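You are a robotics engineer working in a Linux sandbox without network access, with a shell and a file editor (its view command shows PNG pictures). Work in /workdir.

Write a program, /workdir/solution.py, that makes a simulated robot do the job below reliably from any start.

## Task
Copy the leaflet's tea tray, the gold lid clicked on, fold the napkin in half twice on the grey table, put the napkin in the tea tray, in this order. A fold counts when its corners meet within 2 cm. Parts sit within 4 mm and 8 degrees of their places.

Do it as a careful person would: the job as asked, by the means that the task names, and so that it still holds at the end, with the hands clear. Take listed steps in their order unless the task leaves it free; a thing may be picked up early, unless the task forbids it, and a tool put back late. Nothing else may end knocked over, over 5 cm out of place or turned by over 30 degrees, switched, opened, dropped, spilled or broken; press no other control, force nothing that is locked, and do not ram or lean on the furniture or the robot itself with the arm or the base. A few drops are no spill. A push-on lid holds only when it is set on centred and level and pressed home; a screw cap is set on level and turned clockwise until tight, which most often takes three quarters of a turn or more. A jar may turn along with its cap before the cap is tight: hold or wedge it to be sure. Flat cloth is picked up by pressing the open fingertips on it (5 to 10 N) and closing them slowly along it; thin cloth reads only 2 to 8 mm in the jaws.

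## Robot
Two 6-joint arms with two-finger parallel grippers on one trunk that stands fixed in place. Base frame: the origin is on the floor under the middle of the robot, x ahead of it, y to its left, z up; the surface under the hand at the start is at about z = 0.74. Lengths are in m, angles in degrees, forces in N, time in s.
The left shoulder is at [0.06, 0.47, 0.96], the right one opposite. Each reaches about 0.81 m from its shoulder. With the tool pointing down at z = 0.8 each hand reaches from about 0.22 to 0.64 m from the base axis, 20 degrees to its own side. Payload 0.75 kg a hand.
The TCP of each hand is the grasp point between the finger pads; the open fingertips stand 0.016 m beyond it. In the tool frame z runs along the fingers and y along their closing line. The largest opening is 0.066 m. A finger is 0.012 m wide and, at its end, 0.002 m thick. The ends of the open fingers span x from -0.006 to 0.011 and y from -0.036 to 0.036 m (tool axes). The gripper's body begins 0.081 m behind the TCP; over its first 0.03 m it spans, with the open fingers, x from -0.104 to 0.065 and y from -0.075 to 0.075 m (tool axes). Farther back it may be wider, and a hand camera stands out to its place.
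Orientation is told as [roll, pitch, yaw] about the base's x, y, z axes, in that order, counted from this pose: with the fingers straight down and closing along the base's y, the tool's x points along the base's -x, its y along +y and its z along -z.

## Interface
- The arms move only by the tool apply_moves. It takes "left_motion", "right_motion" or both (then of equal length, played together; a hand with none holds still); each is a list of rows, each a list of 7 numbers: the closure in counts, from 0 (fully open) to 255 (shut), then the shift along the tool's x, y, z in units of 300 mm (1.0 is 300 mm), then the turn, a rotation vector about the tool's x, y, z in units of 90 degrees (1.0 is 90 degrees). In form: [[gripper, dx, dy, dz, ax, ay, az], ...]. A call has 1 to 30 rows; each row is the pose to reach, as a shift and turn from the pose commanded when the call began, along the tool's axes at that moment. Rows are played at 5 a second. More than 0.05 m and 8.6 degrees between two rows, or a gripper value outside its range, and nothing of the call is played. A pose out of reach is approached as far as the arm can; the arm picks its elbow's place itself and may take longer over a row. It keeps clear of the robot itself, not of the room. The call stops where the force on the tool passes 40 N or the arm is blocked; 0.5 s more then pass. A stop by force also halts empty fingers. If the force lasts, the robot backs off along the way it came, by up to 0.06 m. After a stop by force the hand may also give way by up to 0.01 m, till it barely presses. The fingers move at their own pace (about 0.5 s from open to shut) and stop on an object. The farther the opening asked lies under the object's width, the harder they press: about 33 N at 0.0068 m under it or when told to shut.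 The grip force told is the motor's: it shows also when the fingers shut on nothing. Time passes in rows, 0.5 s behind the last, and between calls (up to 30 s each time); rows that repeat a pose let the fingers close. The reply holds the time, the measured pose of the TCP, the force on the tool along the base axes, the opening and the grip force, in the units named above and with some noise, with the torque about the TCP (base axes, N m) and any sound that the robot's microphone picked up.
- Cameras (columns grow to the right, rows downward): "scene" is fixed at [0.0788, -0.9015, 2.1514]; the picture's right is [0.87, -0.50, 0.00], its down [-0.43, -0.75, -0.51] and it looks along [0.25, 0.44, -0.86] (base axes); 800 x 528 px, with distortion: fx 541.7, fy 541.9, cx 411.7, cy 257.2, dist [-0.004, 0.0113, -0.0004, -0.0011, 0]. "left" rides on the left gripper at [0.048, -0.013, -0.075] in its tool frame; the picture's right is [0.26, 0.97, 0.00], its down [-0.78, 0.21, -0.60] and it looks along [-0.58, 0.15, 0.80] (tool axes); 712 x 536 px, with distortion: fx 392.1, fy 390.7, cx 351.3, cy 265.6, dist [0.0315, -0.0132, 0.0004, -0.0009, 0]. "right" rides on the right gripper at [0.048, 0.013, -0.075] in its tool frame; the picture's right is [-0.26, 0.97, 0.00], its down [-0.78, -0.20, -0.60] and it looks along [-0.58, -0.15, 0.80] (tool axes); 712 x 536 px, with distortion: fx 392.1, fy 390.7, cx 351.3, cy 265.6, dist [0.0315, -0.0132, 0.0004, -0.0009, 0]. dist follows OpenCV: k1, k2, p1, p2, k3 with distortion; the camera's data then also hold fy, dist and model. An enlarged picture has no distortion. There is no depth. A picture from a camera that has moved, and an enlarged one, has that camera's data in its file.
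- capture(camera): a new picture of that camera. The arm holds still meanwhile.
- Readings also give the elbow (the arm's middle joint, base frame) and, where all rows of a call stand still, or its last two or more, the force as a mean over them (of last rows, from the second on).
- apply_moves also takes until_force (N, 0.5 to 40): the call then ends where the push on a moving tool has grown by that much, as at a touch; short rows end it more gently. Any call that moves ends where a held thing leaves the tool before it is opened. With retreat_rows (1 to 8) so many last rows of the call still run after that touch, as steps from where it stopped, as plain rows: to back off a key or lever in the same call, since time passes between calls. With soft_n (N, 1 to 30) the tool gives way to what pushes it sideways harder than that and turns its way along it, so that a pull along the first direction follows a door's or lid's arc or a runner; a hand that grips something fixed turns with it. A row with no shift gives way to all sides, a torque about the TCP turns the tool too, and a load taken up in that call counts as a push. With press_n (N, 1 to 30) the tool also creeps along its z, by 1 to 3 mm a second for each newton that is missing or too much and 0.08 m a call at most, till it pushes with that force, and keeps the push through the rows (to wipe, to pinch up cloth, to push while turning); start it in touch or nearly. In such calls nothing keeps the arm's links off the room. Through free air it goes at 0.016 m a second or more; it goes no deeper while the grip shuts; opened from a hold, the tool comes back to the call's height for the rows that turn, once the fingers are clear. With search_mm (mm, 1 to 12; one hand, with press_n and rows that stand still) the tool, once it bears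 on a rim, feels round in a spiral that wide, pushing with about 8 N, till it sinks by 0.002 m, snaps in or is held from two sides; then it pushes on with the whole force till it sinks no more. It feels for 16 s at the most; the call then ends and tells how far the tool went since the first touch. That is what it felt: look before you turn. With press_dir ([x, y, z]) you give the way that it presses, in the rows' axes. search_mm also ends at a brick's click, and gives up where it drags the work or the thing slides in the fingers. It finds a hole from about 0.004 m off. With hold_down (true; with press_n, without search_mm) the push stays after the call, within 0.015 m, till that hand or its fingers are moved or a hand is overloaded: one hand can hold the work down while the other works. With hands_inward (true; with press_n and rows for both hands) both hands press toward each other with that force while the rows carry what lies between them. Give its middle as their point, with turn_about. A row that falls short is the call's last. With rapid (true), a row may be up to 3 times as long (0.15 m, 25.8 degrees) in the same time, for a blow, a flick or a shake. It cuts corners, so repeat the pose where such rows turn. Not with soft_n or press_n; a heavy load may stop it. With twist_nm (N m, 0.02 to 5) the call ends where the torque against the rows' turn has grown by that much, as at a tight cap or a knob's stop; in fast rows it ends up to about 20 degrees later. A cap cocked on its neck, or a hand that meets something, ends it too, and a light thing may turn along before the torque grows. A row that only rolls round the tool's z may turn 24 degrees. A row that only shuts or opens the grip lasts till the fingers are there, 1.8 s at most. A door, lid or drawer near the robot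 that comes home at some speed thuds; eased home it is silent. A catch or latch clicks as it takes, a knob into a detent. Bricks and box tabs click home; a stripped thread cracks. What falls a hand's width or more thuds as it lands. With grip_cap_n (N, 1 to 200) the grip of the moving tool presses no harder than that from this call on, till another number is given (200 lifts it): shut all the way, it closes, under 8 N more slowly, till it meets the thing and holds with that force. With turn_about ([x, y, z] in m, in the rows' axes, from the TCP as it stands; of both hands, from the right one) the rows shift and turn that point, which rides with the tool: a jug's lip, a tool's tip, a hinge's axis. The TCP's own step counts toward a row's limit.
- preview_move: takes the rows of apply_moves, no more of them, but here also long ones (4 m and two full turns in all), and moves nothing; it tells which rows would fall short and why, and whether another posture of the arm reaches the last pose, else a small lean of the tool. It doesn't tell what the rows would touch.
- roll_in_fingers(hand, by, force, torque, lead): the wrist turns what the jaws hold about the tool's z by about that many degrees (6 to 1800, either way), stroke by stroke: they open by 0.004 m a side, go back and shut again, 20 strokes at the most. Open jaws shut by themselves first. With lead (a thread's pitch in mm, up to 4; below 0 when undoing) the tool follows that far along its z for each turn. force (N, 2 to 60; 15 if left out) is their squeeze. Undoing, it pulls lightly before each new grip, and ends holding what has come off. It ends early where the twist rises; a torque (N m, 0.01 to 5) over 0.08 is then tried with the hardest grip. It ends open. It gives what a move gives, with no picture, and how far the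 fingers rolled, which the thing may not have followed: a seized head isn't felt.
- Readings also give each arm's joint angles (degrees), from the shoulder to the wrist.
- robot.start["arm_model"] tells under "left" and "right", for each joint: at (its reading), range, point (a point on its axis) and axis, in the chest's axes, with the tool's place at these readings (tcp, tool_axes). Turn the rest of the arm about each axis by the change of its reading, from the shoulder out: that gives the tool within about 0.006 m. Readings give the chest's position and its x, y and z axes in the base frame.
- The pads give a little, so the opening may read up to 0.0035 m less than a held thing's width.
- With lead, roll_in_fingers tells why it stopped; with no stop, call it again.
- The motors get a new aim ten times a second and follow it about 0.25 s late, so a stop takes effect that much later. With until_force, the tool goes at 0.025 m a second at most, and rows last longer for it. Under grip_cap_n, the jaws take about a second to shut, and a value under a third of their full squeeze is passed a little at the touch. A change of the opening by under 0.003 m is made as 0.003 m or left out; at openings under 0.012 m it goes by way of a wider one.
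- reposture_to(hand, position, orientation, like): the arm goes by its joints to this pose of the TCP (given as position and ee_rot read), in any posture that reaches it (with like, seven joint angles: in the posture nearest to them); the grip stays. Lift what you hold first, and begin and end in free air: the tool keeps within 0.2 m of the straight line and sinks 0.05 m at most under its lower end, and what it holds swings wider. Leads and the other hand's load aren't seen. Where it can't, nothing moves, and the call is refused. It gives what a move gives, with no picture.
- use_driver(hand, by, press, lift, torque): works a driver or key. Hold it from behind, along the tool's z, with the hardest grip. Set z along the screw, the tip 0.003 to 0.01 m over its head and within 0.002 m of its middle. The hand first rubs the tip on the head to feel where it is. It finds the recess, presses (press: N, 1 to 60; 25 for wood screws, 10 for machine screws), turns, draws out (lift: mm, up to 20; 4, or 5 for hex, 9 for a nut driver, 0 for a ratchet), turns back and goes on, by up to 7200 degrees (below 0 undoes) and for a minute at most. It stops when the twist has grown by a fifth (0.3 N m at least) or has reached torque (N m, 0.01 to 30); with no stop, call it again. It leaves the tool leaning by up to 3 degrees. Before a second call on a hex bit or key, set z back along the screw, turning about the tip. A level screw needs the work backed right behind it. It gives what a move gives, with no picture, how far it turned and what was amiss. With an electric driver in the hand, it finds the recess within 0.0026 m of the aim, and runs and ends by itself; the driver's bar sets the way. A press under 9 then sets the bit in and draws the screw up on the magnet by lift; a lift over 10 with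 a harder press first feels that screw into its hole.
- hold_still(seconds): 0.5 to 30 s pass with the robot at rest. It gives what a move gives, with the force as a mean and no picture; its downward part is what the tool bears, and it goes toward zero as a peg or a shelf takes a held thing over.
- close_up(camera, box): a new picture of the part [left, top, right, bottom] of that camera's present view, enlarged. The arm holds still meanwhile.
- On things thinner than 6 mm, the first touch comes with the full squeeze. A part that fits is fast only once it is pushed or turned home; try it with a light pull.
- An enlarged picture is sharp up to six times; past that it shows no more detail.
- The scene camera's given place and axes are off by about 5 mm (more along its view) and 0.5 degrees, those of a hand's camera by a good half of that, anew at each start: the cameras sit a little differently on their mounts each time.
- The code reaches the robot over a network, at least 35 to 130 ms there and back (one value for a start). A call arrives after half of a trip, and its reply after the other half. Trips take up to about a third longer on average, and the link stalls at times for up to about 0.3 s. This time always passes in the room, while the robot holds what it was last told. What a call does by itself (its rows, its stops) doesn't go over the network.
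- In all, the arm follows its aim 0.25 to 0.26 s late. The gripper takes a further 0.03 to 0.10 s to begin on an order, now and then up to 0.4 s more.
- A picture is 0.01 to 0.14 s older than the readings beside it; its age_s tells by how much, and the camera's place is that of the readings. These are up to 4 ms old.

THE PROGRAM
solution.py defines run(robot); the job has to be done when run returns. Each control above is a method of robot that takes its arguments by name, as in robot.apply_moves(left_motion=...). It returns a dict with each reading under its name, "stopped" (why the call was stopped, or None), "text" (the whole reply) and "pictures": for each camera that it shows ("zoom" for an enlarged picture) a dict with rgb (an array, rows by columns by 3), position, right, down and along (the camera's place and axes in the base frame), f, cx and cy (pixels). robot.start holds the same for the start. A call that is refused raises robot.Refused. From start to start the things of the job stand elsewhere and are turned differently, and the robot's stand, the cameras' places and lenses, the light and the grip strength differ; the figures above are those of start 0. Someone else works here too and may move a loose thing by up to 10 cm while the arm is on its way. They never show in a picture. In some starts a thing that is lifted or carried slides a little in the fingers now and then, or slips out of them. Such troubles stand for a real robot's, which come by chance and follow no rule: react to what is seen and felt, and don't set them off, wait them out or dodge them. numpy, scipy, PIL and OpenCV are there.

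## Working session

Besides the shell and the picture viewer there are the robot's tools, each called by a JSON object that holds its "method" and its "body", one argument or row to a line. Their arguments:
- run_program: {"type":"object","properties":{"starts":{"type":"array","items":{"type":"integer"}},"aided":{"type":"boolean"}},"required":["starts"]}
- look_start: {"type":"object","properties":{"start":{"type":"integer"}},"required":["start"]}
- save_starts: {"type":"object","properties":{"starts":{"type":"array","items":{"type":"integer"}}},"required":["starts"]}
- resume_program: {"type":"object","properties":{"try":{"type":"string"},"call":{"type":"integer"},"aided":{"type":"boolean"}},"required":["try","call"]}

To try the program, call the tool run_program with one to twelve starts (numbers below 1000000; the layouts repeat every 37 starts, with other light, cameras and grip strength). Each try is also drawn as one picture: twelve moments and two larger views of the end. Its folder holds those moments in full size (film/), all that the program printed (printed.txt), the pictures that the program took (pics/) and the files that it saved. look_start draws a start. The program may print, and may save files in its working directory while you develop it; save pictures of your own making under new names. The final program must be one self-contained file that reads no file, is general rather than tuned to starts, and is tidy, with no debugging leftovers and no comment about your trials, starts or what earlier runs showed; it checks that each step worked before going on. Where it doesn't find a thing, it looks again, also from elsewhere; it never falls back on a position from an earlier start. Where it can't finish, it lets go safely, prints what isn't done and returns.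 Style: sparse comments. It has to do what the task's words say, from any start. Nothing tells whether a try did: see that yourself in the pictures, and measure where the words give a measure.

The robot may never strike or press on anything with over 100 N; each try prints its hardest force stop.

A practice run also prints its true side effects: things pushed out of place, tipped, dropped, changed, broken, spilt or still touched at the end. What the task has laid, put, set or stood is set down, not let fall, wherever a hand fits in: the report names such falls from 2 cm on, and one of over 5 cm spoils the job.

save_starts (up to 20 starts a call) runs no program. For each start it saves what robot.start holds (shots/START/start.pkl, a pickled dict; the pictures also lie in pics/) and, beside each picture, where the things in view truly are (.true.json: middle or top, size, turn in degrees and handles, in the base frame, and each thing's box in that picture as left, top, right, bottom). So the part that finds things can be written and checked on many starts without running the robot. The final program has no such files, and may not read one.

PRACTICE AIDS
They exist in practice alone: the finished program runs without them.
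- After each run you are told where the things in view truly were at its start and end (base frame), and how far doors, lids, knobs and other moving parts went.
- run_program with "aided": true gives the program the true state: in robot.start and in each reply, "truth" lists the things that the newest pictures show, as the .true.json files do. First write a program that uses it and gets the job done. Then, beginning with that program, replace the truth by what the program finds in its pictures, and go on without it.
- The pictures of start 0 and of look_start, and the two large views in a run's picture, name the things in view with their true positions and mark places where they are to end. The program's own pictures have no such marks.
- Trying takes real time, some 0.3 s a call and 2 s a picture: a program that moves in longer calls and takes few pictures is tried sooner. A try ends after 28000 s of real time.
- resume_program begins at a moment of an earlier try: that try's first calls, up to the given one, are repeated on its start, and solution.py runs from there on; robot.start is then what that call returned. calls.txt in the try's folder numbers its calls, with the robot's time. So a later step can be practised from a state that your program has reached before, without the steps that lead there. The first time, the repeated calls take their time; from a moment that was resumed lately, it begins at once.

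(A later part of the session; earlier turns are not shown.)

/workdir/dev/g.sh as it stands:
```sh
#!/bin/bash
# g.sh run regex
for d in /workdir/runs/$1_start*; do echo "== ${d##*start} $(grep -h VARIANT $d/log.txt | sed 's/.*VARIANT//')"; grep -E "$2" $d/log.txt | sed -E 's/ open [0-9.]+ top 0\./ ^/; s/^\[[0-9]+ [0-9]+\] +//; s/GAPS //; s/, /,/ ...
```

```bash
cd /workdir; dev/g.sh 027 "2 regrip|LAY|2 hang|2 laid|FOLD 2|inner|3 pinched|END|STOP|SHORT" 70 | sed -E 's/\^[0-9]+//' | awk '/^LAY/{printf "%s ",$0;next} /^2 hang/{printf "H%s ",$3;next} {print}'; grep -n "capture" runs/027_start86/calls.txt | awk '{printf "%s ",$0}' | cut -c1-1200
```

```text
== 12  in 0.016 lp 6 h1 0.018 depth 0.04 roll 1.5
2 regrip [[11,0,0],[3,-2,0],[4,-259,0],[-4,-261,0]] 
LAY 0 lean 13 drift 0 dz -0.008 H[[12,-14,-5],[1,6,-6],[17,-30,-2],[6,-10,-3]] call 78 SHORT left hand out of reach,approached as far as the arm can:
2 laid [[12,5,0],[0,10,0],[22,-4,0],[10,1,0]] 
call 80 SHORT left hand out of reach,approached as far as the arm can:
LAY 1 lean 2 drift -0.03 dz 0 H[[20,-30,-10],[-1,1,-6],[24,-35,-5],[3,-4,-1]] 2 laid [[16,2,1],[-13,30,0],[35,-29,0],[6,-1,-1]] 
LAY 2 lean 13 drift 0 dz 0.008 H[[18,-15,-8],[-15,-1,-14],[28,-18,6],[-5,-4,0]] call 88 SHORT left hand out of reach,approached as far as the arm can:
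2 laid [[14,4,0],[-15,23,-5],[33,-21,5],[4,-2,0]] 
FOLD 2 [[16,0,-2],[-19,28,0],[38,-29,-3],[3,-1,-1]] 
call 108 SHORT right hand out of reach,approached as far as the arm ca
inner moved [0.1 0.2]
3 pinched [[14,0,0],[-19,28,1],[36,-29,-2],[3,-1,-1]] 
END [[14,6,-1],[33,55,0],[17,-59,-1],[36,-10,0]] 
== 123  in 0.016 lp 6 h1 0.03 depth 0.04 roll 1.5
call 63 STOPPED stopped in row 5 (left hand): the held thing left the 
call 65 STOPPED stopped in row 3 (left hand): the held thing left the 
2 regrip [[10,1,0],[4,-4,0],[-8,-257,0],[-14,-262,0]] 
LAY 0 lean 13 drift 0 dz 0.008 H[[15,-4,-8],[2,2,-6],[21,-15,-4],[8,-9,-2]] 2 laid [[11,2,0],[-11,10,1],[45,-8,-1],[23,0,0]] 
LAY 1 lean 2 drift 0 dz -0.008 H[[20,-11,-13],[-5,-1,-5],[29,-18,-13],[4,-8,-5]] 2 laid [[14,3,-1],[-7,12,0],[29,-8,-2],[8,1,-1]] 
LAY 2 lean 2 drift -0.03 dz 0.008 H[[17,-7,-8],[-8,4,-5],[27,-21,-6],[2,-10,-3]] 2 laid [[14,2,0],[-23,15,1],[42,-14,-1],[5,-1,0]] 
FOLD 2 [[14,2,0],[-23,15,1],[42,-13,-1],[5,0,0]] 
inner moved [3.6 1.9]
3 pinched [[14,7,0],[-22,14,1],[40,-7,-1],[4,0,0]] 
END [[17,9,-1],[-12,5,0],[34,4,-1],[5,0,0]] 
== 160  in 0.026 lp -4 h1 0.018 depth 0.04 roll 2.5
call 65 STOPPED stopped in row 8 (left hand): the held thing left the 
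call 69 STOPPED stopped in row 4 (right hand): the held thing left the
2 regrip [[1,-14,0],[4,-9,-1],[-1,-294,1],[2,-289,0]] 
LAY 0 lean 13 drift -0.03 dz 0.008 H[[10,-5,6],[20,20,-18],[29,-44,8],[39,-19,-16]] 2 laid [[9,-10,0],[-16,21,0],[66,-35,0],[41,-4,0]] 
LAY 1 lean 13 drift -0.03 dz -0.008 H[[12,-11,6],[11,-10,-17],[37,-25,6],[36,-24,-17]] call 90 SHORT left hand out of reach,approached as far as the arm can:
2 laid [[14,-7,0],[-5,1,1],[54,-41,0],[35,-33,1]] 
call 92 SHORT left hand out of reach,approached as far as the arm can:
LAY 2 lean 2 drift 0 dz -0.008 H[[18,-22,3],[12,-9,-29],[40,-25,2],[34,-12,-30]] 2 laid [[15,-2,0],[6,21,1],[52,-25,-1],[43,-2,0]] 
FOLD 2 [[15,-3,0],[8,20,0],[50,-25,0],[43,-2,0]] 
inner moved [ 4.8 -0.4]
3 pinched [[14,0,0],[4,20,0],[53,-16,0],[43,4,0]] 
END [[13,-1,0],[25,34,0],[34,0,0],[46,35,0]] 
== 197  in 0.026 lp 6 h1 0.03 depth 0.04 roll 2.5
2 regrip [[4,1,0],[1,-2,-1],[-12,-260,1],[-15,-263,0]] 
LAY 0 lean 13 drift -0.03 dz 0 H[[10,-6,-9],[2,12,-14],[18,-22,4],[10,-4,-1]] call 74 SHORT left hand out of reach,approached as far as the arm can:
2 laid [[9,3,-1],[-6,24,0],[28,-25,-1],[13,-4,0]] 
call 76 SHORT left hand out of reach,approached as far as the arm can:
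LAY 1 lean 13 drift 0 dz 0 H[[13,-33,-13],[0,5,-14],[20,-38,0],[7,0,-1]] call 79 SHORT left hand out of reach,approached as far as the arm can:
2 laid [[5,0,0],[0,24,-6],[17,-28,6],[12,-4,0]] 
call 81 SHORT left hand out of reach,approached as far as the arm can:
LAY 2 lean 13 drift -0.03 dz 0.008 H[[11,-20,-10],[-1,5,-13],[18,-26,2],[6,-1,-1]] call 84 SHORT left hand out of reach,approached as far as the arm can:
2 laid [[10,3,-2],[-3,38,-1],[21,-39,-1],[8,-4,0]] 
FOLD 2 [[7,0,-1],[-3,47,1],[16,-52,-2],[6,-5,0]] 
inner moved [5.1 5.5]
3 pinched [[6,0,-1],[0,51,1],[13,-57,-2],[7,-6,0]] 
END [[14,13,-1],[2,89,1],[22,-83,-2],[10,-7,0]] 
== 234  in 0.008 lp 6 h1 0.018 depth 0.045 roll 2.5
call 61 STOPPED stopped in row 4 (left hand): the held thing left the 
call 63 STOPPED stopped in row 2 (left hand): the held thing left the 
2 regrip [[12,2,0],[9,-20,0],[-1,-260,0],[-4,-282,0]] 
LAY 0 lean 13 drift -0.03 dz 0.008 H[[25,-3,-13],[10,15,-13],[17,-19,-5],[2,-1,-5]] 2 laid [[25,6,0],[5,22,0],[24,-14,0],[4,2,0]] 
LAY 1 lean 13 drift -0.03 dz -0.008 H[[28,-3,-18],[8,4,-17],[21,-9,-7],[1,-2,-6]] call 88 SHORT left hand out of reach,approached as far as the arm can:
2 laid [[26,16,-4],[6,23,0],[24,-4,-4],[4,3,0]] 
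call 90 SHORT left hand out of reach,approached as far as the arm can:
LAY 2 lean 2 drift -0.03 dz 0 H[[31,-7,-21],[7,5,-20],[22,-15,-9],[-2,-3,-8]] 2 laid [[31,14,1],[-35,78,1],[67,-60,-1],[1,4,-1]] 
FOLD 2 [[31,12,1],[-35,78,0],[67,-62,0],[1,4,-1]] 
inner moved [ 4.9 -1.9]
3 pinched [[28,20,1],[-44,74,0],[72,-50,0],[0,4,-1]] 
END [[32,15,1],[11,22,0],[18,-2,0],[-3,5,-1]] 
== 271  in 0.016 lp 6 h1 0.03 depth 0.04 roll 1.5
call 58 STOPPED stopped in row 7 (left hand): the held thing left the 
2 regrip [[11,4,0],[10,-18,0],[-10,-268,0],[-11,-290,0]] 
LAY 0 lean 13 drift 0 dz 0 H[[125,-3,-16],[171,-76,-19],[9,-6,3],[55,-79,0]] call 78 SHORT left hand out of reach,approached as far as the arm can:
2 laid [[139,77,0],[168,9,0],[20,-19,0],[49,-87,0]] 
call 80 SHORT left hand out of reach,approached as far as the arm can:
LAY 1 lean 13 drift 0 dz 0.008 H[[152,-9,-35],[180,-74,-35],[21,-8,0],[49,-73,0]] call 83 SHORT left hand out of reach,approached as far as the arm can:
2 laid [[151,121,0],[171,49,0],[17,-12,0],[37,-84,0]] 
call 85 SHORT left hand out of reach,approached as far as the arm can:
LAY 2 lean 13 drift -0.03 dz -0.008 H[[185,40,-39],[161,-74,-40],[12,12,1],[-12,-102,0]] call 88 SHORT left hand out of reach,approached as far as the arm can:
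2 laid [[202,160,-6],[173,50,-10],[12,6,4],[-17,-104,0]] 
FOLD 2 [[234,123,0],[186,34,0],[20,-5,0],[-28,-94,0]] 
inner moved [ 5.5 -0.4]
3 pinched [[237,123,0],[184,45,0],[22,-13,0],[-31,-91,0]] 
END [[270,75,38],[213,84,10],[27,-14,-1],[-30,-5,-29]] 
== 308  in 0.008 lp -4 h1 0.018 depth 0.04 roll 2.5
2 regrip [[10,-2,0],[12,-15,0],[-4,-279,0],[-2,-292,0]] 
LAY 0 lean 13 drift 0 dz -0.008 H[[181,-35,-13],[187,-106,-28],[2,-4,15],[8,-75,0]] call 77 SHORT left hand out of reach,approached as far as the arm can:
call 77 SHORT right hand out of reach,approached as far as the arm can
2 laid [[196,54,0],[193,0,-10],[9,-23,10],[6,-77,0]] 
call 79 SHORT left hand out of reach,approached as far as the arm can:
LAY 1 lean 13 drift -0.03 dz 0 H[[192,6,-24],[209,-68,-37],[9,-6,13],[26,-80,0]] call 82 SHORT left hand out of reach,approached as far as the arm can:
2 laid [[210,97,0],[208,49,-8],[10,-47,8],[8,-95,0]] 
LAY 2 lean 2 drift 0 dz 0 H[[228,3,-20],[246,-52,-39],[-1,-17,19],[17,-72,0]] 2 laid [[243,45,43],[258,28,0],[-3,-35,0],[12,-52,-43]] 
FOLD 2 [[243,39,45],[259,22,0],[-3,-31,0],[13,-48,-45]] 
inner moved [2.8 2.7]
3 pinched [[245,41,45],[260,24,0],[-3,-31,0],[12,-48,-45]] 
END [[212,69,38],[210,112,11],[7,-22,0],[5,21,-27]] 
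== 345  in 0.008 lp -4 h1 0.018 depth 0.04 roll 2.5
2 regrip [[16,0,0],[3,-2,0],[-11,-266,0],[-24,-268,0]] 
LAY 0 lean 2 drift -0.03 dz -0.008 H[[22,-24,-11],[-1,6,-3],[30,-48,-10],[7,-18,-2]] 2 laid [[21,2,1],[6,9,0],[19,-8,0],[4,-1,-1]] 
LAY 1 lean 2 drift 0 dz 0 H[[19,-16,-8],[-1,4,-2],[21,-24,-6],[1,-4,0]] 2 laid [[20,-3,0],[5,14,0],[17,-21,0],[2,-4,0]] 
LAY 2 lean 13 drift 0 dz -0.008 H[[20,-17,-8],[0,1,-3],[15,-30,-4],[-5,-12,1]] call 93 SHORT left hand out of reach,approached as far as the arm can:
2 laid [[21,3,0],[1,15,0],[17,-16,0],[-3,-4,0]] 
FOLD 2 [[21,5,0],[3,10,0],[17,-10,0],[-1,-5,0]] 
call 113 SHORT right hand out of reach,approached as far as the arm ca
inner moved [0.1 0.1]
3 pinched [[21,5,0],[3,10,0],[17,-10,0],[-1,-5,0]] 
END [[21,-5,1],[4,2,0],[16,-12,0],[-1,-5,-1]] 
== 49  in 0.026 lp 6 h1 0.03 depth 0.04 roll 2.5
2 regrip [[-1,-7,0],[2,-14,-1],[-16,-278,1],[-13,-285,0]] 
LAY 0 lean 13 drift -0.03 dz -0.008 H[[200,-24,-24],[185,-117,-30],[11,-6,6],[-4,-99,0]] call 77 SHORT left hand out of reach,approached as far as the arm can:
2 laid [[206,60,0],[187,7,0],[15,-49,0],[-4,-102,0]] 
call 79 SHORT left hand out of reach,approached as far as the arm can:
LAY 1 lean 2 drift -0.03 dz 0.008 H[[219,19,-27],[198,-88,-36],[5,-10,9],[-16,-117,0]] 2 laid [[263,46,0],[176,-1,0],[32,-38,0],[-55,-85,0]] 
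LAY 2 lean 2 drift 0 dz 0 H[[262,-33,-30],[209,-100,-52],[19,-21,22],[-34,-88,0]] 2 laid [[289,48,12],[190,17,0],[31,-32,0],[-68,-63,-12]] 
FOLD 2 [[290,50,15],[190,17,0],[32,-32,0],[-68,-65,-15]] 
inner moved [ 5.1 -0.7]
3 pinched [[292,62,21],[190,32,0],[34,-31,0],[-68,-61,-21]] 
END [[209,28,32],[241,65,13],[-2,-14,0],[30,23,-19]] 
== 86  in 0.016 lp -4 h1 0.018 depth 0.045 roll 1.5
2 regrip [[9,0,0],[7,-10,0],[-8,-258,0],[-10,-268,0]] 
LAY 0 lean 13 drift 0 dz 0.008 H[[16,-3,-8],[8,0,-11],[12,-10,1],[4,-7,-2]] call 77 SHORT left hand out of reach,approached as far as the arm can:
call 77 SHORT right hand out of reach,approached as far as the arm can
2 laid [[15,-16,0],[12,10,-10],[8,-34,10],[5,-8,0]] 
call 79 SHORT left hand out of reach,approached as far as the arm can:
LAY 1 lean 2 drift -0.03 dz 0.008 H[[17,-4,-10],[7,-1,-13],[14,-17,0],[4,-14,-3]] 2 laid [[12,0,0],[10,34,0],[11,-35,0],[9,-1,0]] 
LAY 2 lean 2 drift 0 dz 0 H[[15,-4,-11],[1,9,-13],[16,-14,0],[2,-1,-2]] 2 laid [[11,-9,0],[12,38,0],[2,-49,-1],[3,-2,-1]] 
FOLD 2 [[12,-11,0],[11,39,0],[3,-53,-1],[2,-3,-1]] 
inner moved [ 5.9 -3.4]
3 pinched [[13,-7,0],[7,42,0],[8,-55,-1],[2,-6,-1]] 
END [[11,-7,-1],[18,32,0],[-3,-46,-1],[4,-7,0]] 
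4:4 5.2 s capture 6:6 8.3 s capture 8:8 12.2 s capture 10:10 14.8 s capture 12:12 19.1 s capture 15:15 26.4 s capture 17:17 28.9 s capture 20:20 34.5 s capture 23:23 39.8 s capture 25:25 41.9 s capture 28:28 48.1 s capture 30:30 51.8 s capture 37:37 68.6 s capture 48:48 95.5 s capture 51:51 101.6 s capture 62:62 126.8 s capture 64:64 128.8 s capture 68:68 132.2 s capture 70:70 135.4 s capture 72:72 139.0 s capture 76:76 147.5 s capture 78:78 149.0 s capture 81:81 153.5 s capture 83:83 156.1 s capture 86:86 163.4 s capture 88:88 166.2 s capture 98:98 183.4 s capture 100:100 186.7 s capture 106:106 193.5 s capture 108:108 197.1 s capture 112:112 201.7 s capture 114:114 206.4 s capture 116:116 211.1 s capture 120:120 218.4 s capture 
```

```bash
cd /workdir; ls; ls dev src runs | head -120; wc -l src/*.py dev/t_t.py dev/t_v.py dev/util.py
```

```text
dev
pics
runs
shots
solution.py
src
start0
dev:
base0.py
cl.py
cloth0.py
data.py
e1.py
e10.py
e11.py
e12.py
e13.py
e14.py
e15.py
e2.pkl
e2.py
e3.py
e4.pkl
e4.py
e5.py
e6.pkl
e6.py
e7.py
e8.py
e9.pkl
e9.py
fg.py
fg2.py
fg3.py
fit0.pkl
fit0.py
fr.py
fr2.py
fr3.py
g.sh
kin.py
lab.py
leaf.py
m.jpg
m1.jpg
m1.py
m2.jpg
m2.py
m3.jpg
mk.sh
mock.py
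mont.py
n001.jpg
n002.jpg
n003.jpg
n004.jpg
n005.jpg
n006.jpg
n007.jpg
n008.jpg
n009.jpg
n010.jpg
n011.jpg
n012.jpg
n013.jpg
n014.jpg
n015.jpg
n016.jpg
n017.jpg
n018.jpg
n019.jpg
n020.jpg
n021.jpg
n022.jpg
n023.jpg
n024.jpg
n025.jpg
n026.jpg
n027.jpg
n028.jpg
n029.jpg
n030.jpg
n031.jpg
n032.jpg
n033.jpg
ov0.jpg
ov1.jpg
ov2.jpg
ov3.jpg
ov4.jpg
ov5.jpg
ov6.jpg
overview.py
overview.txt
pk.py
prof.py
q.py
rec.py
stats.py
t_cl.py
t_ctl.py
t_data.py
t_e.py
t_fold.py
t_m.py
t_m1.py
t_mid.py
t_n.py
t_p.py
t_pinch.py
t_q.py
t_r.py
t_s.py
t_t.py
t_tray.py
t_u.py
t_v.py
t_z.py
tx.py
util.py
v0.py
zs.py

runs:
002_start1
004_start1
005_start1
  111 src/a_kin.py
  380 src/b_see.py
  188 src/c_arm.py
  415 src/d_job.py
   82 src/e_cloth.py
  144 dev/t_t.py
  151 dev/t_v.py
  147 dev/util.py
 1618 total
```

```bash
cd /workdir; cat dev/t_t.py; cat dev/util.py
```

```text
HANG=.157
X=np.array([1.,0]); Y=np.array([0,1.])
def st(a,tag,P): LOG(tag,a.side,'off',((tips(a)-P)*1000).round(1),'roll %.1f'%np.degrees(a.pose()[1][2,1]),'op',a.read('opening'),a.read('wrist_force'))
def press(arms,force):
    aim={a:a.pressing_aim(force[a]) for a in arms}
    return play({a:list(np.linspace(a.aim,aim[a],4)[1:])+[aim[a]] for a in arms})
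def shut(robot,arms,op,force,shift=None,step=.0052):
    for _ in range(5):
        press(arms,force); w0=max(a.read('opening') for a in arms)
        ws=np.r_[np.linspace(w0,.014,2+int(max(w0-.014,0)/step))[1:] if w0>.018 else [],0]
        rows={a.side+'_motion':[[float(255*(1-w/.066)),*(np.zeros(3) if shift is None else forward(a.side,a.aim)[1].T@shift*(w0-w)/2/.3).tolist(),0,0,0] for w in ws] for a in arms}
        r=arms[0].note(robot.apply_moves(**rows))
        if not r['stopped']: break
        for a in arms: a.guess_aim(); a.open_to(min(x.read('opening') for x in arms))
    for a in arms:
        a.open_to(0)
        if shift is not None: p,ax=forward(a.side,a.aim); a.aim=inverse(a.side,p+shift*w0/2,ax)
def mpinch(robot,P,AX,op,force,z=CLOTH_Z,shift=None,step=.0052):
    arms=list(P)
    for a in arms: a.open_to(op)
    go(arms,[{a:(at(P[a],z+.03),AX[a]) for a in arms},{a:(at(P[a],z+.009),AX[a]) for a in arms}],.015)
    for a in arms: a.settle(at(P[a],z+.007)-AX[a]@PINCH,AX[a],.0012,2)
    go(arms,[{a:(at(P[a],CLOTH_Z+.002),AX[a]) for a in arms}],.003)
    shut(robot,arms,op,force if isinstance(force,dict) else {a:force for a in arms},shift,step)
    for a in arms: st(a,'PINCH',at(P[a],CLOTH_Z)); a.floor=tips(a)[2]-.001-.005*abs(AX[a][2,0])
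    arms[0].look(); nap(robot,'  pinched'); gaps(robot,'  pinched')
    T={a:tips(a)[:2] for a in arms}
    go(arms,[{a:(at(T[a],CLOTH_Z+.02),AX[a]) for a in arms}],.006)
    for a in arms: a.resync()
    return T

def lay(robot,arms,end,AX,back,L,prof,speed,tilt,tag,sweep=.024):
    n=np.cross(at(back,0),UP); prof=np.array(prof+[(L,.014+.004*(tag=='2'))])
    def one(a,s,z,t=0): return tilted(a,at(end[a]+(L-s)*back,a.floor+z),turn(n*np.radians(t))@AX[a],back,True)
    def pose(s,z,t=0): return {a:one(a,s,z,t) for a in arms}
    go(arms,[pose(0,prof[0,1]+.02),pose(0,prof[0,1])],.012)
    if tag=='2':
        zoom_at(robot,at(end[arms[0]]+.15*back+.07*X,.82),.13); gaps(robot,tag+' hang'); nap(robot,'  ')
    else: arms[0].look(); nap(robot,'  1 hang')
    for a in arms: say(a,'  hang')
    run=np.r_[0,np.cumsum(norm(np.diff(prof,axis=0)))]; k=int(np.ceil((run[-1]-.012)/speed))
    d=np.r_[np.linspace(0,run[-1]-.012,k+1)[1:],run[-1]-.003,run[-1]]
    ps=[pose(np.interp(x,run,prof[:,0]),np.interp(x,run,prof[:,1]),tilt*max(2*x/run[-1]-1,0)) for x in d]
    aims={a:a.aims_for([a.drawn_in(p[a][0]-p[a][1]@PINCH,p[a][1]) for p in ps]) for a in arms}
    t0=arms[0].readings['time']
    r=arms[0].note(robot.apply_moves(**{a.side+'_motion':[a.row_for(q) for q in aims[a]] for a in arms},rapid=True))
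    LOG('  lay rows',len(ps),'time',round(r['time']-t0,2))
    for a in arms:
        a.aim=aims[a][-1]
        if r['stopped']: a.guess_aim()
    for a in arms[:1+(tag=='2')]: a.look(); say(a,'  laid')
    gaps(robot,tag+' laid')
    for a in arms: a.open_to(.018)
    play({a:[a.aim] for a in arms})
    go(arms,[pose(L+sweep,.018+.006*(tag=='2'),tilt),pose(L+sweep+.004,.04)],.008)
    for a in arms: a.open_to(.066); a.resync()
def tilted(a,T,ax,d,quiet=False):
    n=np.cross(UP,at(d,0))
    for t in sorted(range(-60,61,1),key=abs):
        r=turn(n*np.radians(t))@ax
        if a.reaches(T-r@PINCH,r,.004): return T,r
    LOG('   no tilt reaches',a.side,T.round(3))
    return T,ax
def outline_from(b,arm,points,heading,o=None):
    pts=np.c_[points,[CLOTH_Z]*len(points)]; mid=pts.mean(0); view=arm.view; best=None
    room=cv2.distanceTransform(view.clear.astype(np.uint8),cv2.DIST_L2,3)
    for distance in (.16,.2,.25,.3,.36,.42):
        for sw in range(-120,121,15):
            pose=b.view_pose(arm,mid,distance,sw)
            if not pose: continue
            eye,axes=compose(pose,arm.camera); local=(pts-eye)@axes
            spots=np.clip(local[:,:2]/np.maximum(local[:,2:],.01)*view.f+view.centre,0,np.array(room.shape[::-1])-1).astype(int)
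            margin=(room[spots[:,1],spots[:,0]]*norm(local)/view.f).min()
            cost=max(.025-margin,0)*200+(norm(local)/unit(eye-pts)[:,2]).max()*5+abs(arm.bearing(mid)+sw-heading)/150
            if best is None or cost<best[0]: best=cost,pose,distance,sw,margin
    LOG('  view',arm.side,best[2:])
    arm.open_to(.066); b.travel(arm,best[1]); arm.resync(); o=o or Outline(b); o.add(arm.look()); return o
def refine(o,cs,mid):
    out=[]
    for c in cs:
        near=o.rim[norm(o.rim-c)<.04]; f=near[np.argmax(near@(c-mid))] if len(near) else None
        if f is not None and len(o.unseen) and np.any(norm(o.unseen-f)<.008): f=None
        LOG('  corner',None if f is None else ((f-c)*1000).round()); out.append(c if f is None else f)
    return np.array(out)


def fold1(robot,b,speed,xe=.47,y0=.078,centre=0):
    N=Napkin(b); R,L=b.right,b.left
    c=N.survey([(.45,.1),(.45,-.1)]).corners(); LOG('corners',(c*1000).round().tolist()); nap(robot,'truth')
    u=unit(c[1]+c[2]-c[0]-c[3]); v=np.array([-u[1],u[0]]); hd=np.degrees(np.arctan2(u[1],u[0]))
    arms=[R,L]; S={R:1,L:-1}; C={R:c[:2],L:c[2:]}; P={}
    AX={a:hand_axes(hd+S[a]*90,14) for a in arms}
    b.park(L); b.park(R)
    for a in arms: C[a]=refine(outline_from(b,a,C[a],hd+S[a]*90),C[a],c.mean(0)); P[a]=C[a].mean(0)+S[a]*.015*v
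    skew=(C[R][1]-C[R][0]+C[L][0]-C[L][1])@unit(P[L]-P[R])/2; LOG('skew',skew)
    T=mpinch(robot,P,AX,.053,7); half=norm(T[L]-T[R])/2
    go(arms,[{a:tilted(a,at(T[a],.74+HANG+.03),AX[a],X) for a in arms}],.012)
    lay(robot,arms,{a:np.array([xe,y0-S[a]*half]) for a in arms},{a:hand_axes(S[a]*90,14) for a in arms},-X,.215,[(0,.165),(.085,.151),(.125,.122),(.17,.072)],speed,8,'1')
    b.park(R); b.park(L); mid=np.array([xe-.07,y0]); zoom_at(robot,at(mid,.75),.16); gaps(robot,'FOLD 1'); nap(robot,'  ')
    o=outline_from(b,R,mid+box_corners((-.086,-.172),(.086,-.02)),30); b.park(R); outline_from(b,L,mid+box_corners((-.086,-.02),(.086,.172)),0,o)
    c=o.corners(); LOG('corners',(c*1000).round().tolist(),'unseen',len(o.unseen))
    v=unit(c[2]+c[3]-c[0]-c[1]); u=np.array([v[1],-v[0]]); hd=np.degrees(np.arctan2(u[1],u[0]))
    m=(c[1]+c[2])/2; band=(o.rim[abs((o.rim-m)@v)<.03]-m)@u; far=np.median(band[band>-.08]); near=np.median(band[band<-.08]); LOG('  edges',far,near)
    ends=(o.rim[abs((o.rim-m)@u-near-.02)<.015]-m)@v; side=(ends.max()+ends.min())/2+centre; LOG('  side',side)
    return m+u*near+v*side,m+u*far,u,v,hd

def main(robot):
    b=prepare(robot); R,L=b.right,b.left; arms=[R,L]; S={R:1,L:-1}
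    rng=np.random.default_rng(int(abs(robot.start['pictures'].get('scene',{'position':[.1]})['position'][0])*1e4)+7)
    lean=33; ninset=.0075; inset=.016; centre=0; sweep2=.02
    depth=rng.choice([.034,.04,.045]); roll=rng.choice([0,2.5,4]); op=.053
    speed=rng.choice([.014,.03,.05,.08])
    LOG('VARIANT speed',speed,'depth',depth,'roll',roll)
    near,far,u,v,hd=fold1(robot,b,speed,centre=centre)
    P={R:near+u*ninset,L:far-u*inset}; AX={R:hand_axes(hd,lean),L:hand_axes(hd,6)}; LOG('P',[(P[a]*1000).round() for a in arms])
    for a in (L,R): b.travel(a,(at(P[a],.80)-AX[a]@PINCH,AX[a])); a.resync(); a.look()
    T=mpinch(robot,P,AX,op,{R:7,L:9},CLOTH_Z+.008); half=norm(T[L]-T[R])/2; mid=(T[L]+T[R])/2
    go(arms,[{a:(at(T[a],.785),AX[a]) for a in arms}],.012)
    go(arms,[{a:tilted(a,at(T[a]+.02*Y,.74+HANG+.035),AX[a],Y) for a in arms}],.012)
    lay(robot,arms,{a:np.array([mid[0]-S[a]*half,-.045]) for a in arms},{R:hand_axes(0,lean),L:hand_axes(0,8)},Y,.225,[(0,.166),(.085,.152),(.125,.125),(.17,.075)],speed,0,'2',sweep=sweep2)
    go(arms,[{a:(tips(a)+[0,-S[a]*.05,.03],a.pose()[1]) for a in arms}],.02)
    b.park(R); b.park(L); mid=np.array([mid[0],.025]); zoom_at(robot,at(mid,.75),.11); gaps(robot,'FOLD 2'); nap(robot,'  ')
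    transfer(robot,b,mid,depth,roll)
def transfer(robot,b,mid,depth,tilt,lift=.04):
    R=b.right
    o=outline_from(b,R,mid+box_corners((-.1,-.1),(.1,.1)),60); c=o.corners(); LOG('corners',(c*1000).round().tolist(),'unseen',len(o.unseen))
    u=unit(c[1]-c[0]); v=np.array([-u[1],u[0]]); hd=np.degrees(np.arctan2(u[1],u[0])); E=(c[0]+c[1])/2
    band=(o.rim[abs((o.rim-E)@u)<.02]-E)@v; E=E+v*np.median(band[band<.08]); op=depth+.016
    ax=turn(at(u,0)*np.radians(tilt))@hand_axes(hd,10)
    P=at(E+(depth-op/2)*v,CLOTH_Z+.003); R.open_to(op)
    b.travel(R,(P+.05*UP-ax@PINCH,ax)); R.resync(); R.look()
    go([R],[{R:(P+.016*UP,ax)}],.012); R.settle(P+.012*UP-ax@PINCH,ax,.0012,2); go([R],[{R:(P+.001*UP,ax)}],.003)
    press([R],{R:5}); R.look(); say(R,'  pressed'); gaps(robot,'3 pressed')
    p0,a0=forward(R.side,R.aim); n=11; rows=[]; inner=tips(R)[:2]+v*op/2
    for t in np.arange(0,n+1)/n:
        rows.append([float(255*(1-op*(1-t)/.066)),*(a0.T@at(v,0)*(op/2-.002)*min(t+1.5/n,1)/.3).tolist(),0,0,0])
    R.grip=255.; R.feel(rows); say(R,'PINCH 3'); LOG('  inner moved',((tips(R)[:2]+v*R.read('opening')/2-inner)*1000).round(1)); R.look(); gaps(robot,'3 pinched'); T=tips(R)[:2]
    go([R],[{R:(at(T,.76),ax)}],.008); R.resync()
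    go([R],[{R:(at(T-.01*v,.74+lift),ax)}],.012); R.look(); say(R,'  half'); zoom_at(robot,at(mid,.76),.11); gaps(robot,'3 half')
    basin=b.tray.place[:2]-.043*X; rim=b.tray.place[1]+.15; end=basin-Y*(.105-depth); roll=lambda t:turn(np.radians([t,0,0]))@hand_axes(0,10); ax=roll(max(tilt,15))
    go([R],[{R:(np.array([basin[0],min(rim+.03,T[1]-.05),.74+lift]),ax)},{R:(np.array([basin[0],rim-.06,.745+lift]),ax)}],.01); R.look(); zoom_at(robot,np.array([basin[0],rim,.76]),.12); gaps(robot,'3 rim')
    go([R],[{R:(at(end+.04*Y,.746+lift*.8),ax)},{R:(at(end,.76),roll(30))}],.01); R.look(); gaps(robot,'3 laid')
    R.set_opening(.018); go([R],[{R:(at(end-depth*Y,.775),roll(30))},{R:(at(end-(depth+.01)*Y,.82),roll(20))}],.008)
    R.open_to(.066); R.move((R.pose()[0]+[0,-.05,.1],R.pose()[1])); R.look(); zoom_at(robot,at(basin,.75),.12); gaps(robot,'END'); nap(robot,'  ')

def truth(robot,name): return [t for t in robot.truth if t['name']==name]
def zoom_at(robot,P,half):
    p=robot.start['pictures']['scene']; q=np.array([p['right'],p['down'],p['along']])@(np.array(P)-p['position'])
    c=q[:2]/q[2]*p['f']+[p['cx'],p['cy']]; h=max(half/q[2]*p['f'],44)
    c=np.clip(c,[1.5*h,h],[800-1.5*h,528-h])
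    return robot.close_up(camera='scene',box=[int(c[0]-1.5*h),int(c[1]-h),int(c[0]+1.5*h),int(c[1]+h)])
def say(A,tag): LOG(tag,A.side,'tips',np.round((A.pose()[0]+A.pose()[1]@PINCH)*1000).tolist(),'open',A.read('opening'),'F',A.read('wrist_force'),'roll %.1f'%np.degrees(A.pose()[1][2,1]))
def nap(robot,tag):
    t=truth(robot,'napkin')
    if t: LOG(tag,(np.array(t[0]['own_corners'])*1000).astype(int).tolist(),t[0].get('lies_open'),t[0].get('top_z'),{k:v for k,v in t[0].items() if k not in('name','centre','corners','own_corners','lies_open','top_z','box')})
def prepare(robot):
    b=Bench(robot); robot.bench=b; b.begin(robot.start)
    b.park(b.right)
    for pt,sw in (((.38,-.12),-10),):
        b.travel(b.left,b.view_pose(b.left,at(pt,.74),.33,sw)); v=b.left.look(); f=v.fit_tray(b.tray.place,b.tray.axes,[.012,.012,.006,.02,.02,.03])
        if f.share>.55 and f.count>80: b.tray.seen(v,f); b.calibrate()
        LOG('left sees tray',round(f.share,2),f.count)
    return b
LAYOUTS={0: [0.337, 0.706, 0.357, -0.218], 1: [0.383, 0.282, 0.285, -0.044], 2: [0.38, 0.452, 0.287, -0.018], 3: [0.279, 0.757, 0.284, -0.046], 4: [0.343, 0.239, 0.342, -0.083], 5: [0.309, 0.173, 0.34, -0.089], 6: [0.373, 0.188, 0.339, -0.097], 7: [0.354, 0.223, 0.284, -0.049], 8: [0.399, 0.237, 0.283, -0.051], 9: [0.244, 0.777, 0.283, -0.054], 10: [0.37, 0.194, 0.347, -0.059], 11: [0.317, 0.157, 0.268, -0.109], 12: [0.338, 0.34, 0.348, -0.044], 13: [0.395, 0.221, 0.348, -0.051], 14: [0.339, 0.701, 0.418, -0.235], 15: [0.345, 0.694, 0.267, -0.111], 16: [0.341, 0.7, 0.318, -0.153], 17: [0.318, 0.726, 0.333, -0.118], 18: [0.359, 0.214, 0.285, -0.041], 19: [0.46, 0.352, 0.339, -0.098], 20: [0.416, 0.328, 0.287, -0.024], 21: [0.352, 0.274, 0.346, -0.061], 22: [0.334, 0.252, 0.337, -0.104], 23: [0.359, 0.213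, 0.344, -0.078], 24: [0.406, 0.316, 0.349, -0.041], 25: [0.398, 0.306, 0.35, -0.033], 26: [0.377, 0.179, 0.333, -0.116], 27: [0.365, 0.204, 0.33, -0.127], 28: [0.372, 0.191, 0.267, -0.111], 29: [0.357, 0.217, 0.344, -0.072], 30: [0.334, 0.253, 0.339, -0.095], 31: [0.381, 0.17, 0.324, -0.141], 32: [0.392, 0.359, 0.347, -0.054], 33: [0.343, 0.694, 0.392, -0.244], 34: [0.359, 0.288, 0.287, -0.028], 35: [0.286, 0.752, 0.279, -0.074], 36: [0.364, 0.205, 0.274, -0.091]}
def which(robot): return min(LAYOUTS,key=lambda i:norm(np.array(robot.start['left_position'][:2]+robot.start['right_position'][:2])-LAYOUTS[i]))
def tips(arm): p,a=arm.pose(); return p+a@PINCH
def go(arms,stops,step=.02):
    now={a:(tips(a),a.pose()[1]) for a in arms}; poses={a:[] for a in arms}
    for k,stop in enumerate(stops):
        rot={a:turn_vector(stop[a][1]@now[a][1].T) for a in arms}
        n=int(max(max(norm(stop[a][0]-now[a][0])/step,np.degrees(norm(rot[a]))/4) for a in arms))+1
        sh=np.arange(1,n+1)/n
        if k==len(stops)-1: sh=np.r_[sh[:-1],1-.4/n,1-.1/n,1]
        for a in arms:
            for s in sh:
                ax=turn(s*rot[a])@now[a][1]; p=now[a][0]+s*(stop[a][0]-now[a][0])-ax@PINCH
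                if not a.reaches(p,ax): LOG('   out of reach',a.side,(p*1000).round(),round(a.span(p,ax),3),np.degrees(inverse(a.side,p,ax)).round())
                poses[a].append(a.drawn_in(p,ax))
        now=stop
    return play({a:a.aims_for(poses[a]) for a in arms})
def corners_from(N,arm,cs,mid):
    o=Outline(N.bench); o.add(arm.look()); out=[]
    for c in cs:
        near=o.rim[norm(o.rim-c)<.05]; f=None
        if len(near):
            f=near[np.argmax(near@(c-mid))]
            if norm(f-c)>.04 or np.any(norm(o.unseen-f)<.008): f=None
        LOG('  corner',None if f is None else ((f-c)*1000).round()); out.append(c if f is None else f)
    return np.array(out)
def gaps(robot,tag):
    t=truth(robot,'napkin')
    if t and 'own_corners' in t[0]:
        k=np.array(t[0]['own_corners'])*1000; LOG(tag,'GAPS',[(k[j]-k[i]).round().astype(int).tolist() for i,j in((0,3),(1,2),(0,1),(3,2))],'open',t[0].get('lies_open'),'top',t[0].get('top_z'))
def pinch(robot,P,AX,op,force,shift=None):
    arms=list(P)
    for a in arms: a.open_to(op)
    go(arms,[{a:(at(P[a],CLOTH_Z+.03),AX[a]) for a in arms},{a:(at(P[a],CLOTH_Z+.009),AX[a]) for a in arms}],.015)
    for a in arms: a.settle(at(P[a],CLOTH_Z+.008)-AX[a]@PINCH,AX[a],.002,2); say(a,'over')
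    rows={}
    for a in arms:
        rows[a.side+'_motion']=[[float(a.grip+(255-a.grip)*t),*(AX[a].T@(np.zeros(3) if shift is None else shift)*t/.3).tolist(),0,0,0] for t in np.r_[[0]*8,np.linspace(0,1,14),1,1,1]]; a.grip=255.
    arms[0].note(robot.apply_moves(**rows,press_n=force,press_dir=unit(sum(AX[a].T@-UP for a in arms)).round(3).tolist()))
    for a in arms: a.guess_aim(); say(a,'pinched')
    go(arms,[{a:(at(P[a]+(0 if shift is None else shift[:2]),CLOTH_Z+.025),AX[a]) for a in arms}],.008)
    for a in arms: a.resync(); say(a,'lifted')
def release(arms):
    for w in (.012,.025,.04,.055):
        for a in arms: a.open_to(w)
        play({a:[a.aim] for a in arms})
SCENES={12:(-0.3769,1.0848),49:(0.3934,-0.9767),86:(-0.6427,0.8131),123:(0.0127,-1.225),160:(-0.4568,0.7088),197:(0.0865,-1.0333),234:(0.0844,-0.0973),271:(0.0328,0.0136)}
def which12(robot):
    if 'scene' not in robot.start['pictures']: return 49
    return min(SCENES,key=lambda i:norm(np.array(robot.start['pictures']['scene']['position'][:2])-SCENES[i]))
def own(robot):
    t=truth(robot,'napkin'); return np.array(t[0]['own_corners']) if t and 'own_corners' in t[0] else None
def tilted(a,T,ax,d):
    """axes tilted about the hand line as little as reach needs"""
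    n=np.cross(UP,at(d,0))
    for t in sorted(range(-60,61,3),key=abs):
        r=turn(n*np.radians(t))@ax
        if a.reaches(T-r@PINCH,r,.004):
            if t: LOG("   tilted",a.side,t)
            return T,r
    return T,ax

LEN=.343
def squeeze(robot,arms,A,D,w0,w1,force,still=7,rows=14,rollto=0.,sh=.5):
    """press and change the opening from w0 to w1; the finger on the +D side stays"""
    pd=unit(sum(A[a].T@-UP for a in arms)).round(3).tolist(); n=np.cross(UP,D); t0=0
    for _ in range(4):
        ts=np.r_[[t0]*still,np.linspace(t0,1,max(int(rows*(1-t0)),2)),1,1]
        ang=lambda t:np.radians(rollto)*min(2*t,1)
        R={a.side+'_motion':[[float(255*(1-(w0+(w1-w0)*t)/.066)),*(A[a].T@D*(w0-w1)*sh*(t-t0)/.3).tolist(),*(A[a].T@-n*(ang(t)-ang(t0))/(np.pi/2)).tolist()] for t in ts] for a in arms}
        r=arms[0].note(robot.apply_moves(**R,press_n=force,press_dir=pd))
        if 'out of reach' in r['text']: LOG('   SHORT',[l for l in r['text'].split('\n') if 'out of reach' in l])
        if not r['stopped']: break
        t0=ts[min(int(r['stopped'].split('row ')[1].split()[0]),len(ts))-1]; still=2
    for a in arms: a.open_to(w1); a.guess_aim()
def pinch4(robot,E,AX,d,e,op,force,roll=0.,rollto=0.,sh=.5):
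    arms=list(E); D=at(d,0); n=np.cross(UP,D)
    A={a:turn(-n*np.radians(roll))@AX[a] for a in arms}
    P={a:E[a]+d*(e+op/2) for a in arms}
    for a in arms: a.open_to(op)
    go(arms,[{a:(at(P[a],CLOTH_Z+.025),A[a]) for a in arms},{a:(at(P[a],CLOTH_Z+.011),A[a]) for a in arms}],.015)
    for a in arms: a.settle(at(P[a],CLOTH_Z+.010)-A[a]@PINCH,A[a],.0015,2)
    squeeze(robot,arms,A,D,op,0,force,rollto=rollto,sh=sh)
    info={a:'d %d z %d roll %.1f'%(1000*(tips(a)[:2]-E[a])@d,1000*tips(a)[2],np.degrees(np.arcsin(a.pose()[1][2,1]*np.sign(a.pose()[1][:,1]@D)))) for a in arms}
    T={a:tips(a)[:2] for a in arms}
    go(arms,[{a:(at(T[a],CLOTH_Z+.02),AX[a]) for a in arms}],.008)
    for a in arms: a.resync()
    go(arms,[{a:(at(T[a]+.015*d,CLOTH_Z+.06),AX[a]) for a in arms}],.012)
    for a in arms:
        a.look(); k=own(robot); t=tips(a)
        rel=[] if k is None else [[int(1000*(c-t)@D),int(1000*(c-t)@n),int(1000*(c-t)[2])] for c in k if norm((c-t)[:2])<.11]
        LOG('PINCH',a.side,'e %.0f roll %.1f+%.0f op %.0f F %.0f |'%(e*1000,roll,rollto,op*1000,force),info[a],'| open',a.read('opening'),rel)
    return T
def unpinch(robot,T,AX,d,op,force,mode='press',tilt=15):
    arms=list(T); D=at(d,0); n=np.cross(UP,D); lean=lambda a,t:turn(n*np.radians(t))@AX[a]
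    go(arms,[{a:(at(T[a]-.006*d,CLOTH_Z+.032),lean(a,tilt)) for a in arms}],.01)
    if mode=='press':
        go(arms,[{a:(at(T[a]-.002*d,CLOTH_Z+.018),lean(a,tilt)) for a in arms},{a:(at(T[a],CLOTH_Z+.008),AX[a]) for a in arms}],.008)
        for a in arms: a.look()
        nap(robot,'  down')
        squeeze(robot,arms,AX,D,0,op,force,still=5,rows=10)
    else:
        for a in arms: a.look()
        for a in arms: a.open_to(.066)
        play({a:[a.aim] for a in arms})
    for a in arms: a.look(); say(a,'  unpinched')
    nap(robot,'  unpinched')
    go(arms,[{a:(at(tips(a),CLOTH_Z+.04),AX[a]) for a in arms}],.012)
    for a in arms: a.open_to(.066); a.resync()
def zlay(robot,N,arms,off,AX,O,d,g,tag,side=.02):
    D=at(d,0); n=np.cross(UP,D)[:2]; hang=LEN-g; base={a:O+off[a]*n for a in arms}
    def pose(s,z): return {a:tilted(a,at(base[a]+s*d,.74+z),AX[a],d) for a in arms}
    go(arms,[pose(-.015,hang+.025)],.015)
    arms[0].look(); nap(robot,tag+' hang')
    go(arms,[pose(.02,hang+.003),pose(.06,hang-.025),pose(.125,hang-.095)],.012)
    low={}
    for a in arms:
        s=np.sign(off[a]); want=base[a]+s*side*n
        o=Outline(N.bench); o.add(arms[a is arms[0]].look()); near=o.rim[norm(o.rim-want)<.06]
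        f=near[np.argmax(near@(s*n-d))] if len(near) else want
        un=bool(len(o.unseen) and np.any(norm(o.unseen-f)<.006))
        LOG('  low corner',a.side,(f*1000).round(),'off',((f-want)*1000).round(),'unseen',un); low[a]=want if un else f
    nap(robot,tag+' look')
    go(arms,[pose(LEN/2+.035,hang-LEN/2-.012)],.012)
    w=unit(low[arms[1]]-low[arms[0]])*np.sign(off[arms[1]]); m=(low[arms[0]]+low[arms[1]])/2
    base={a:m+off[a]*w for a in arms}; H=LEN/2-g; d=np.array([w[1],-w[0]])
    go(arms,[pose(g+H*.7,H*.8),pose(g+H*.3,H*.55)],.012)
    return {a:base[a]+g*d for a in arms},d
```

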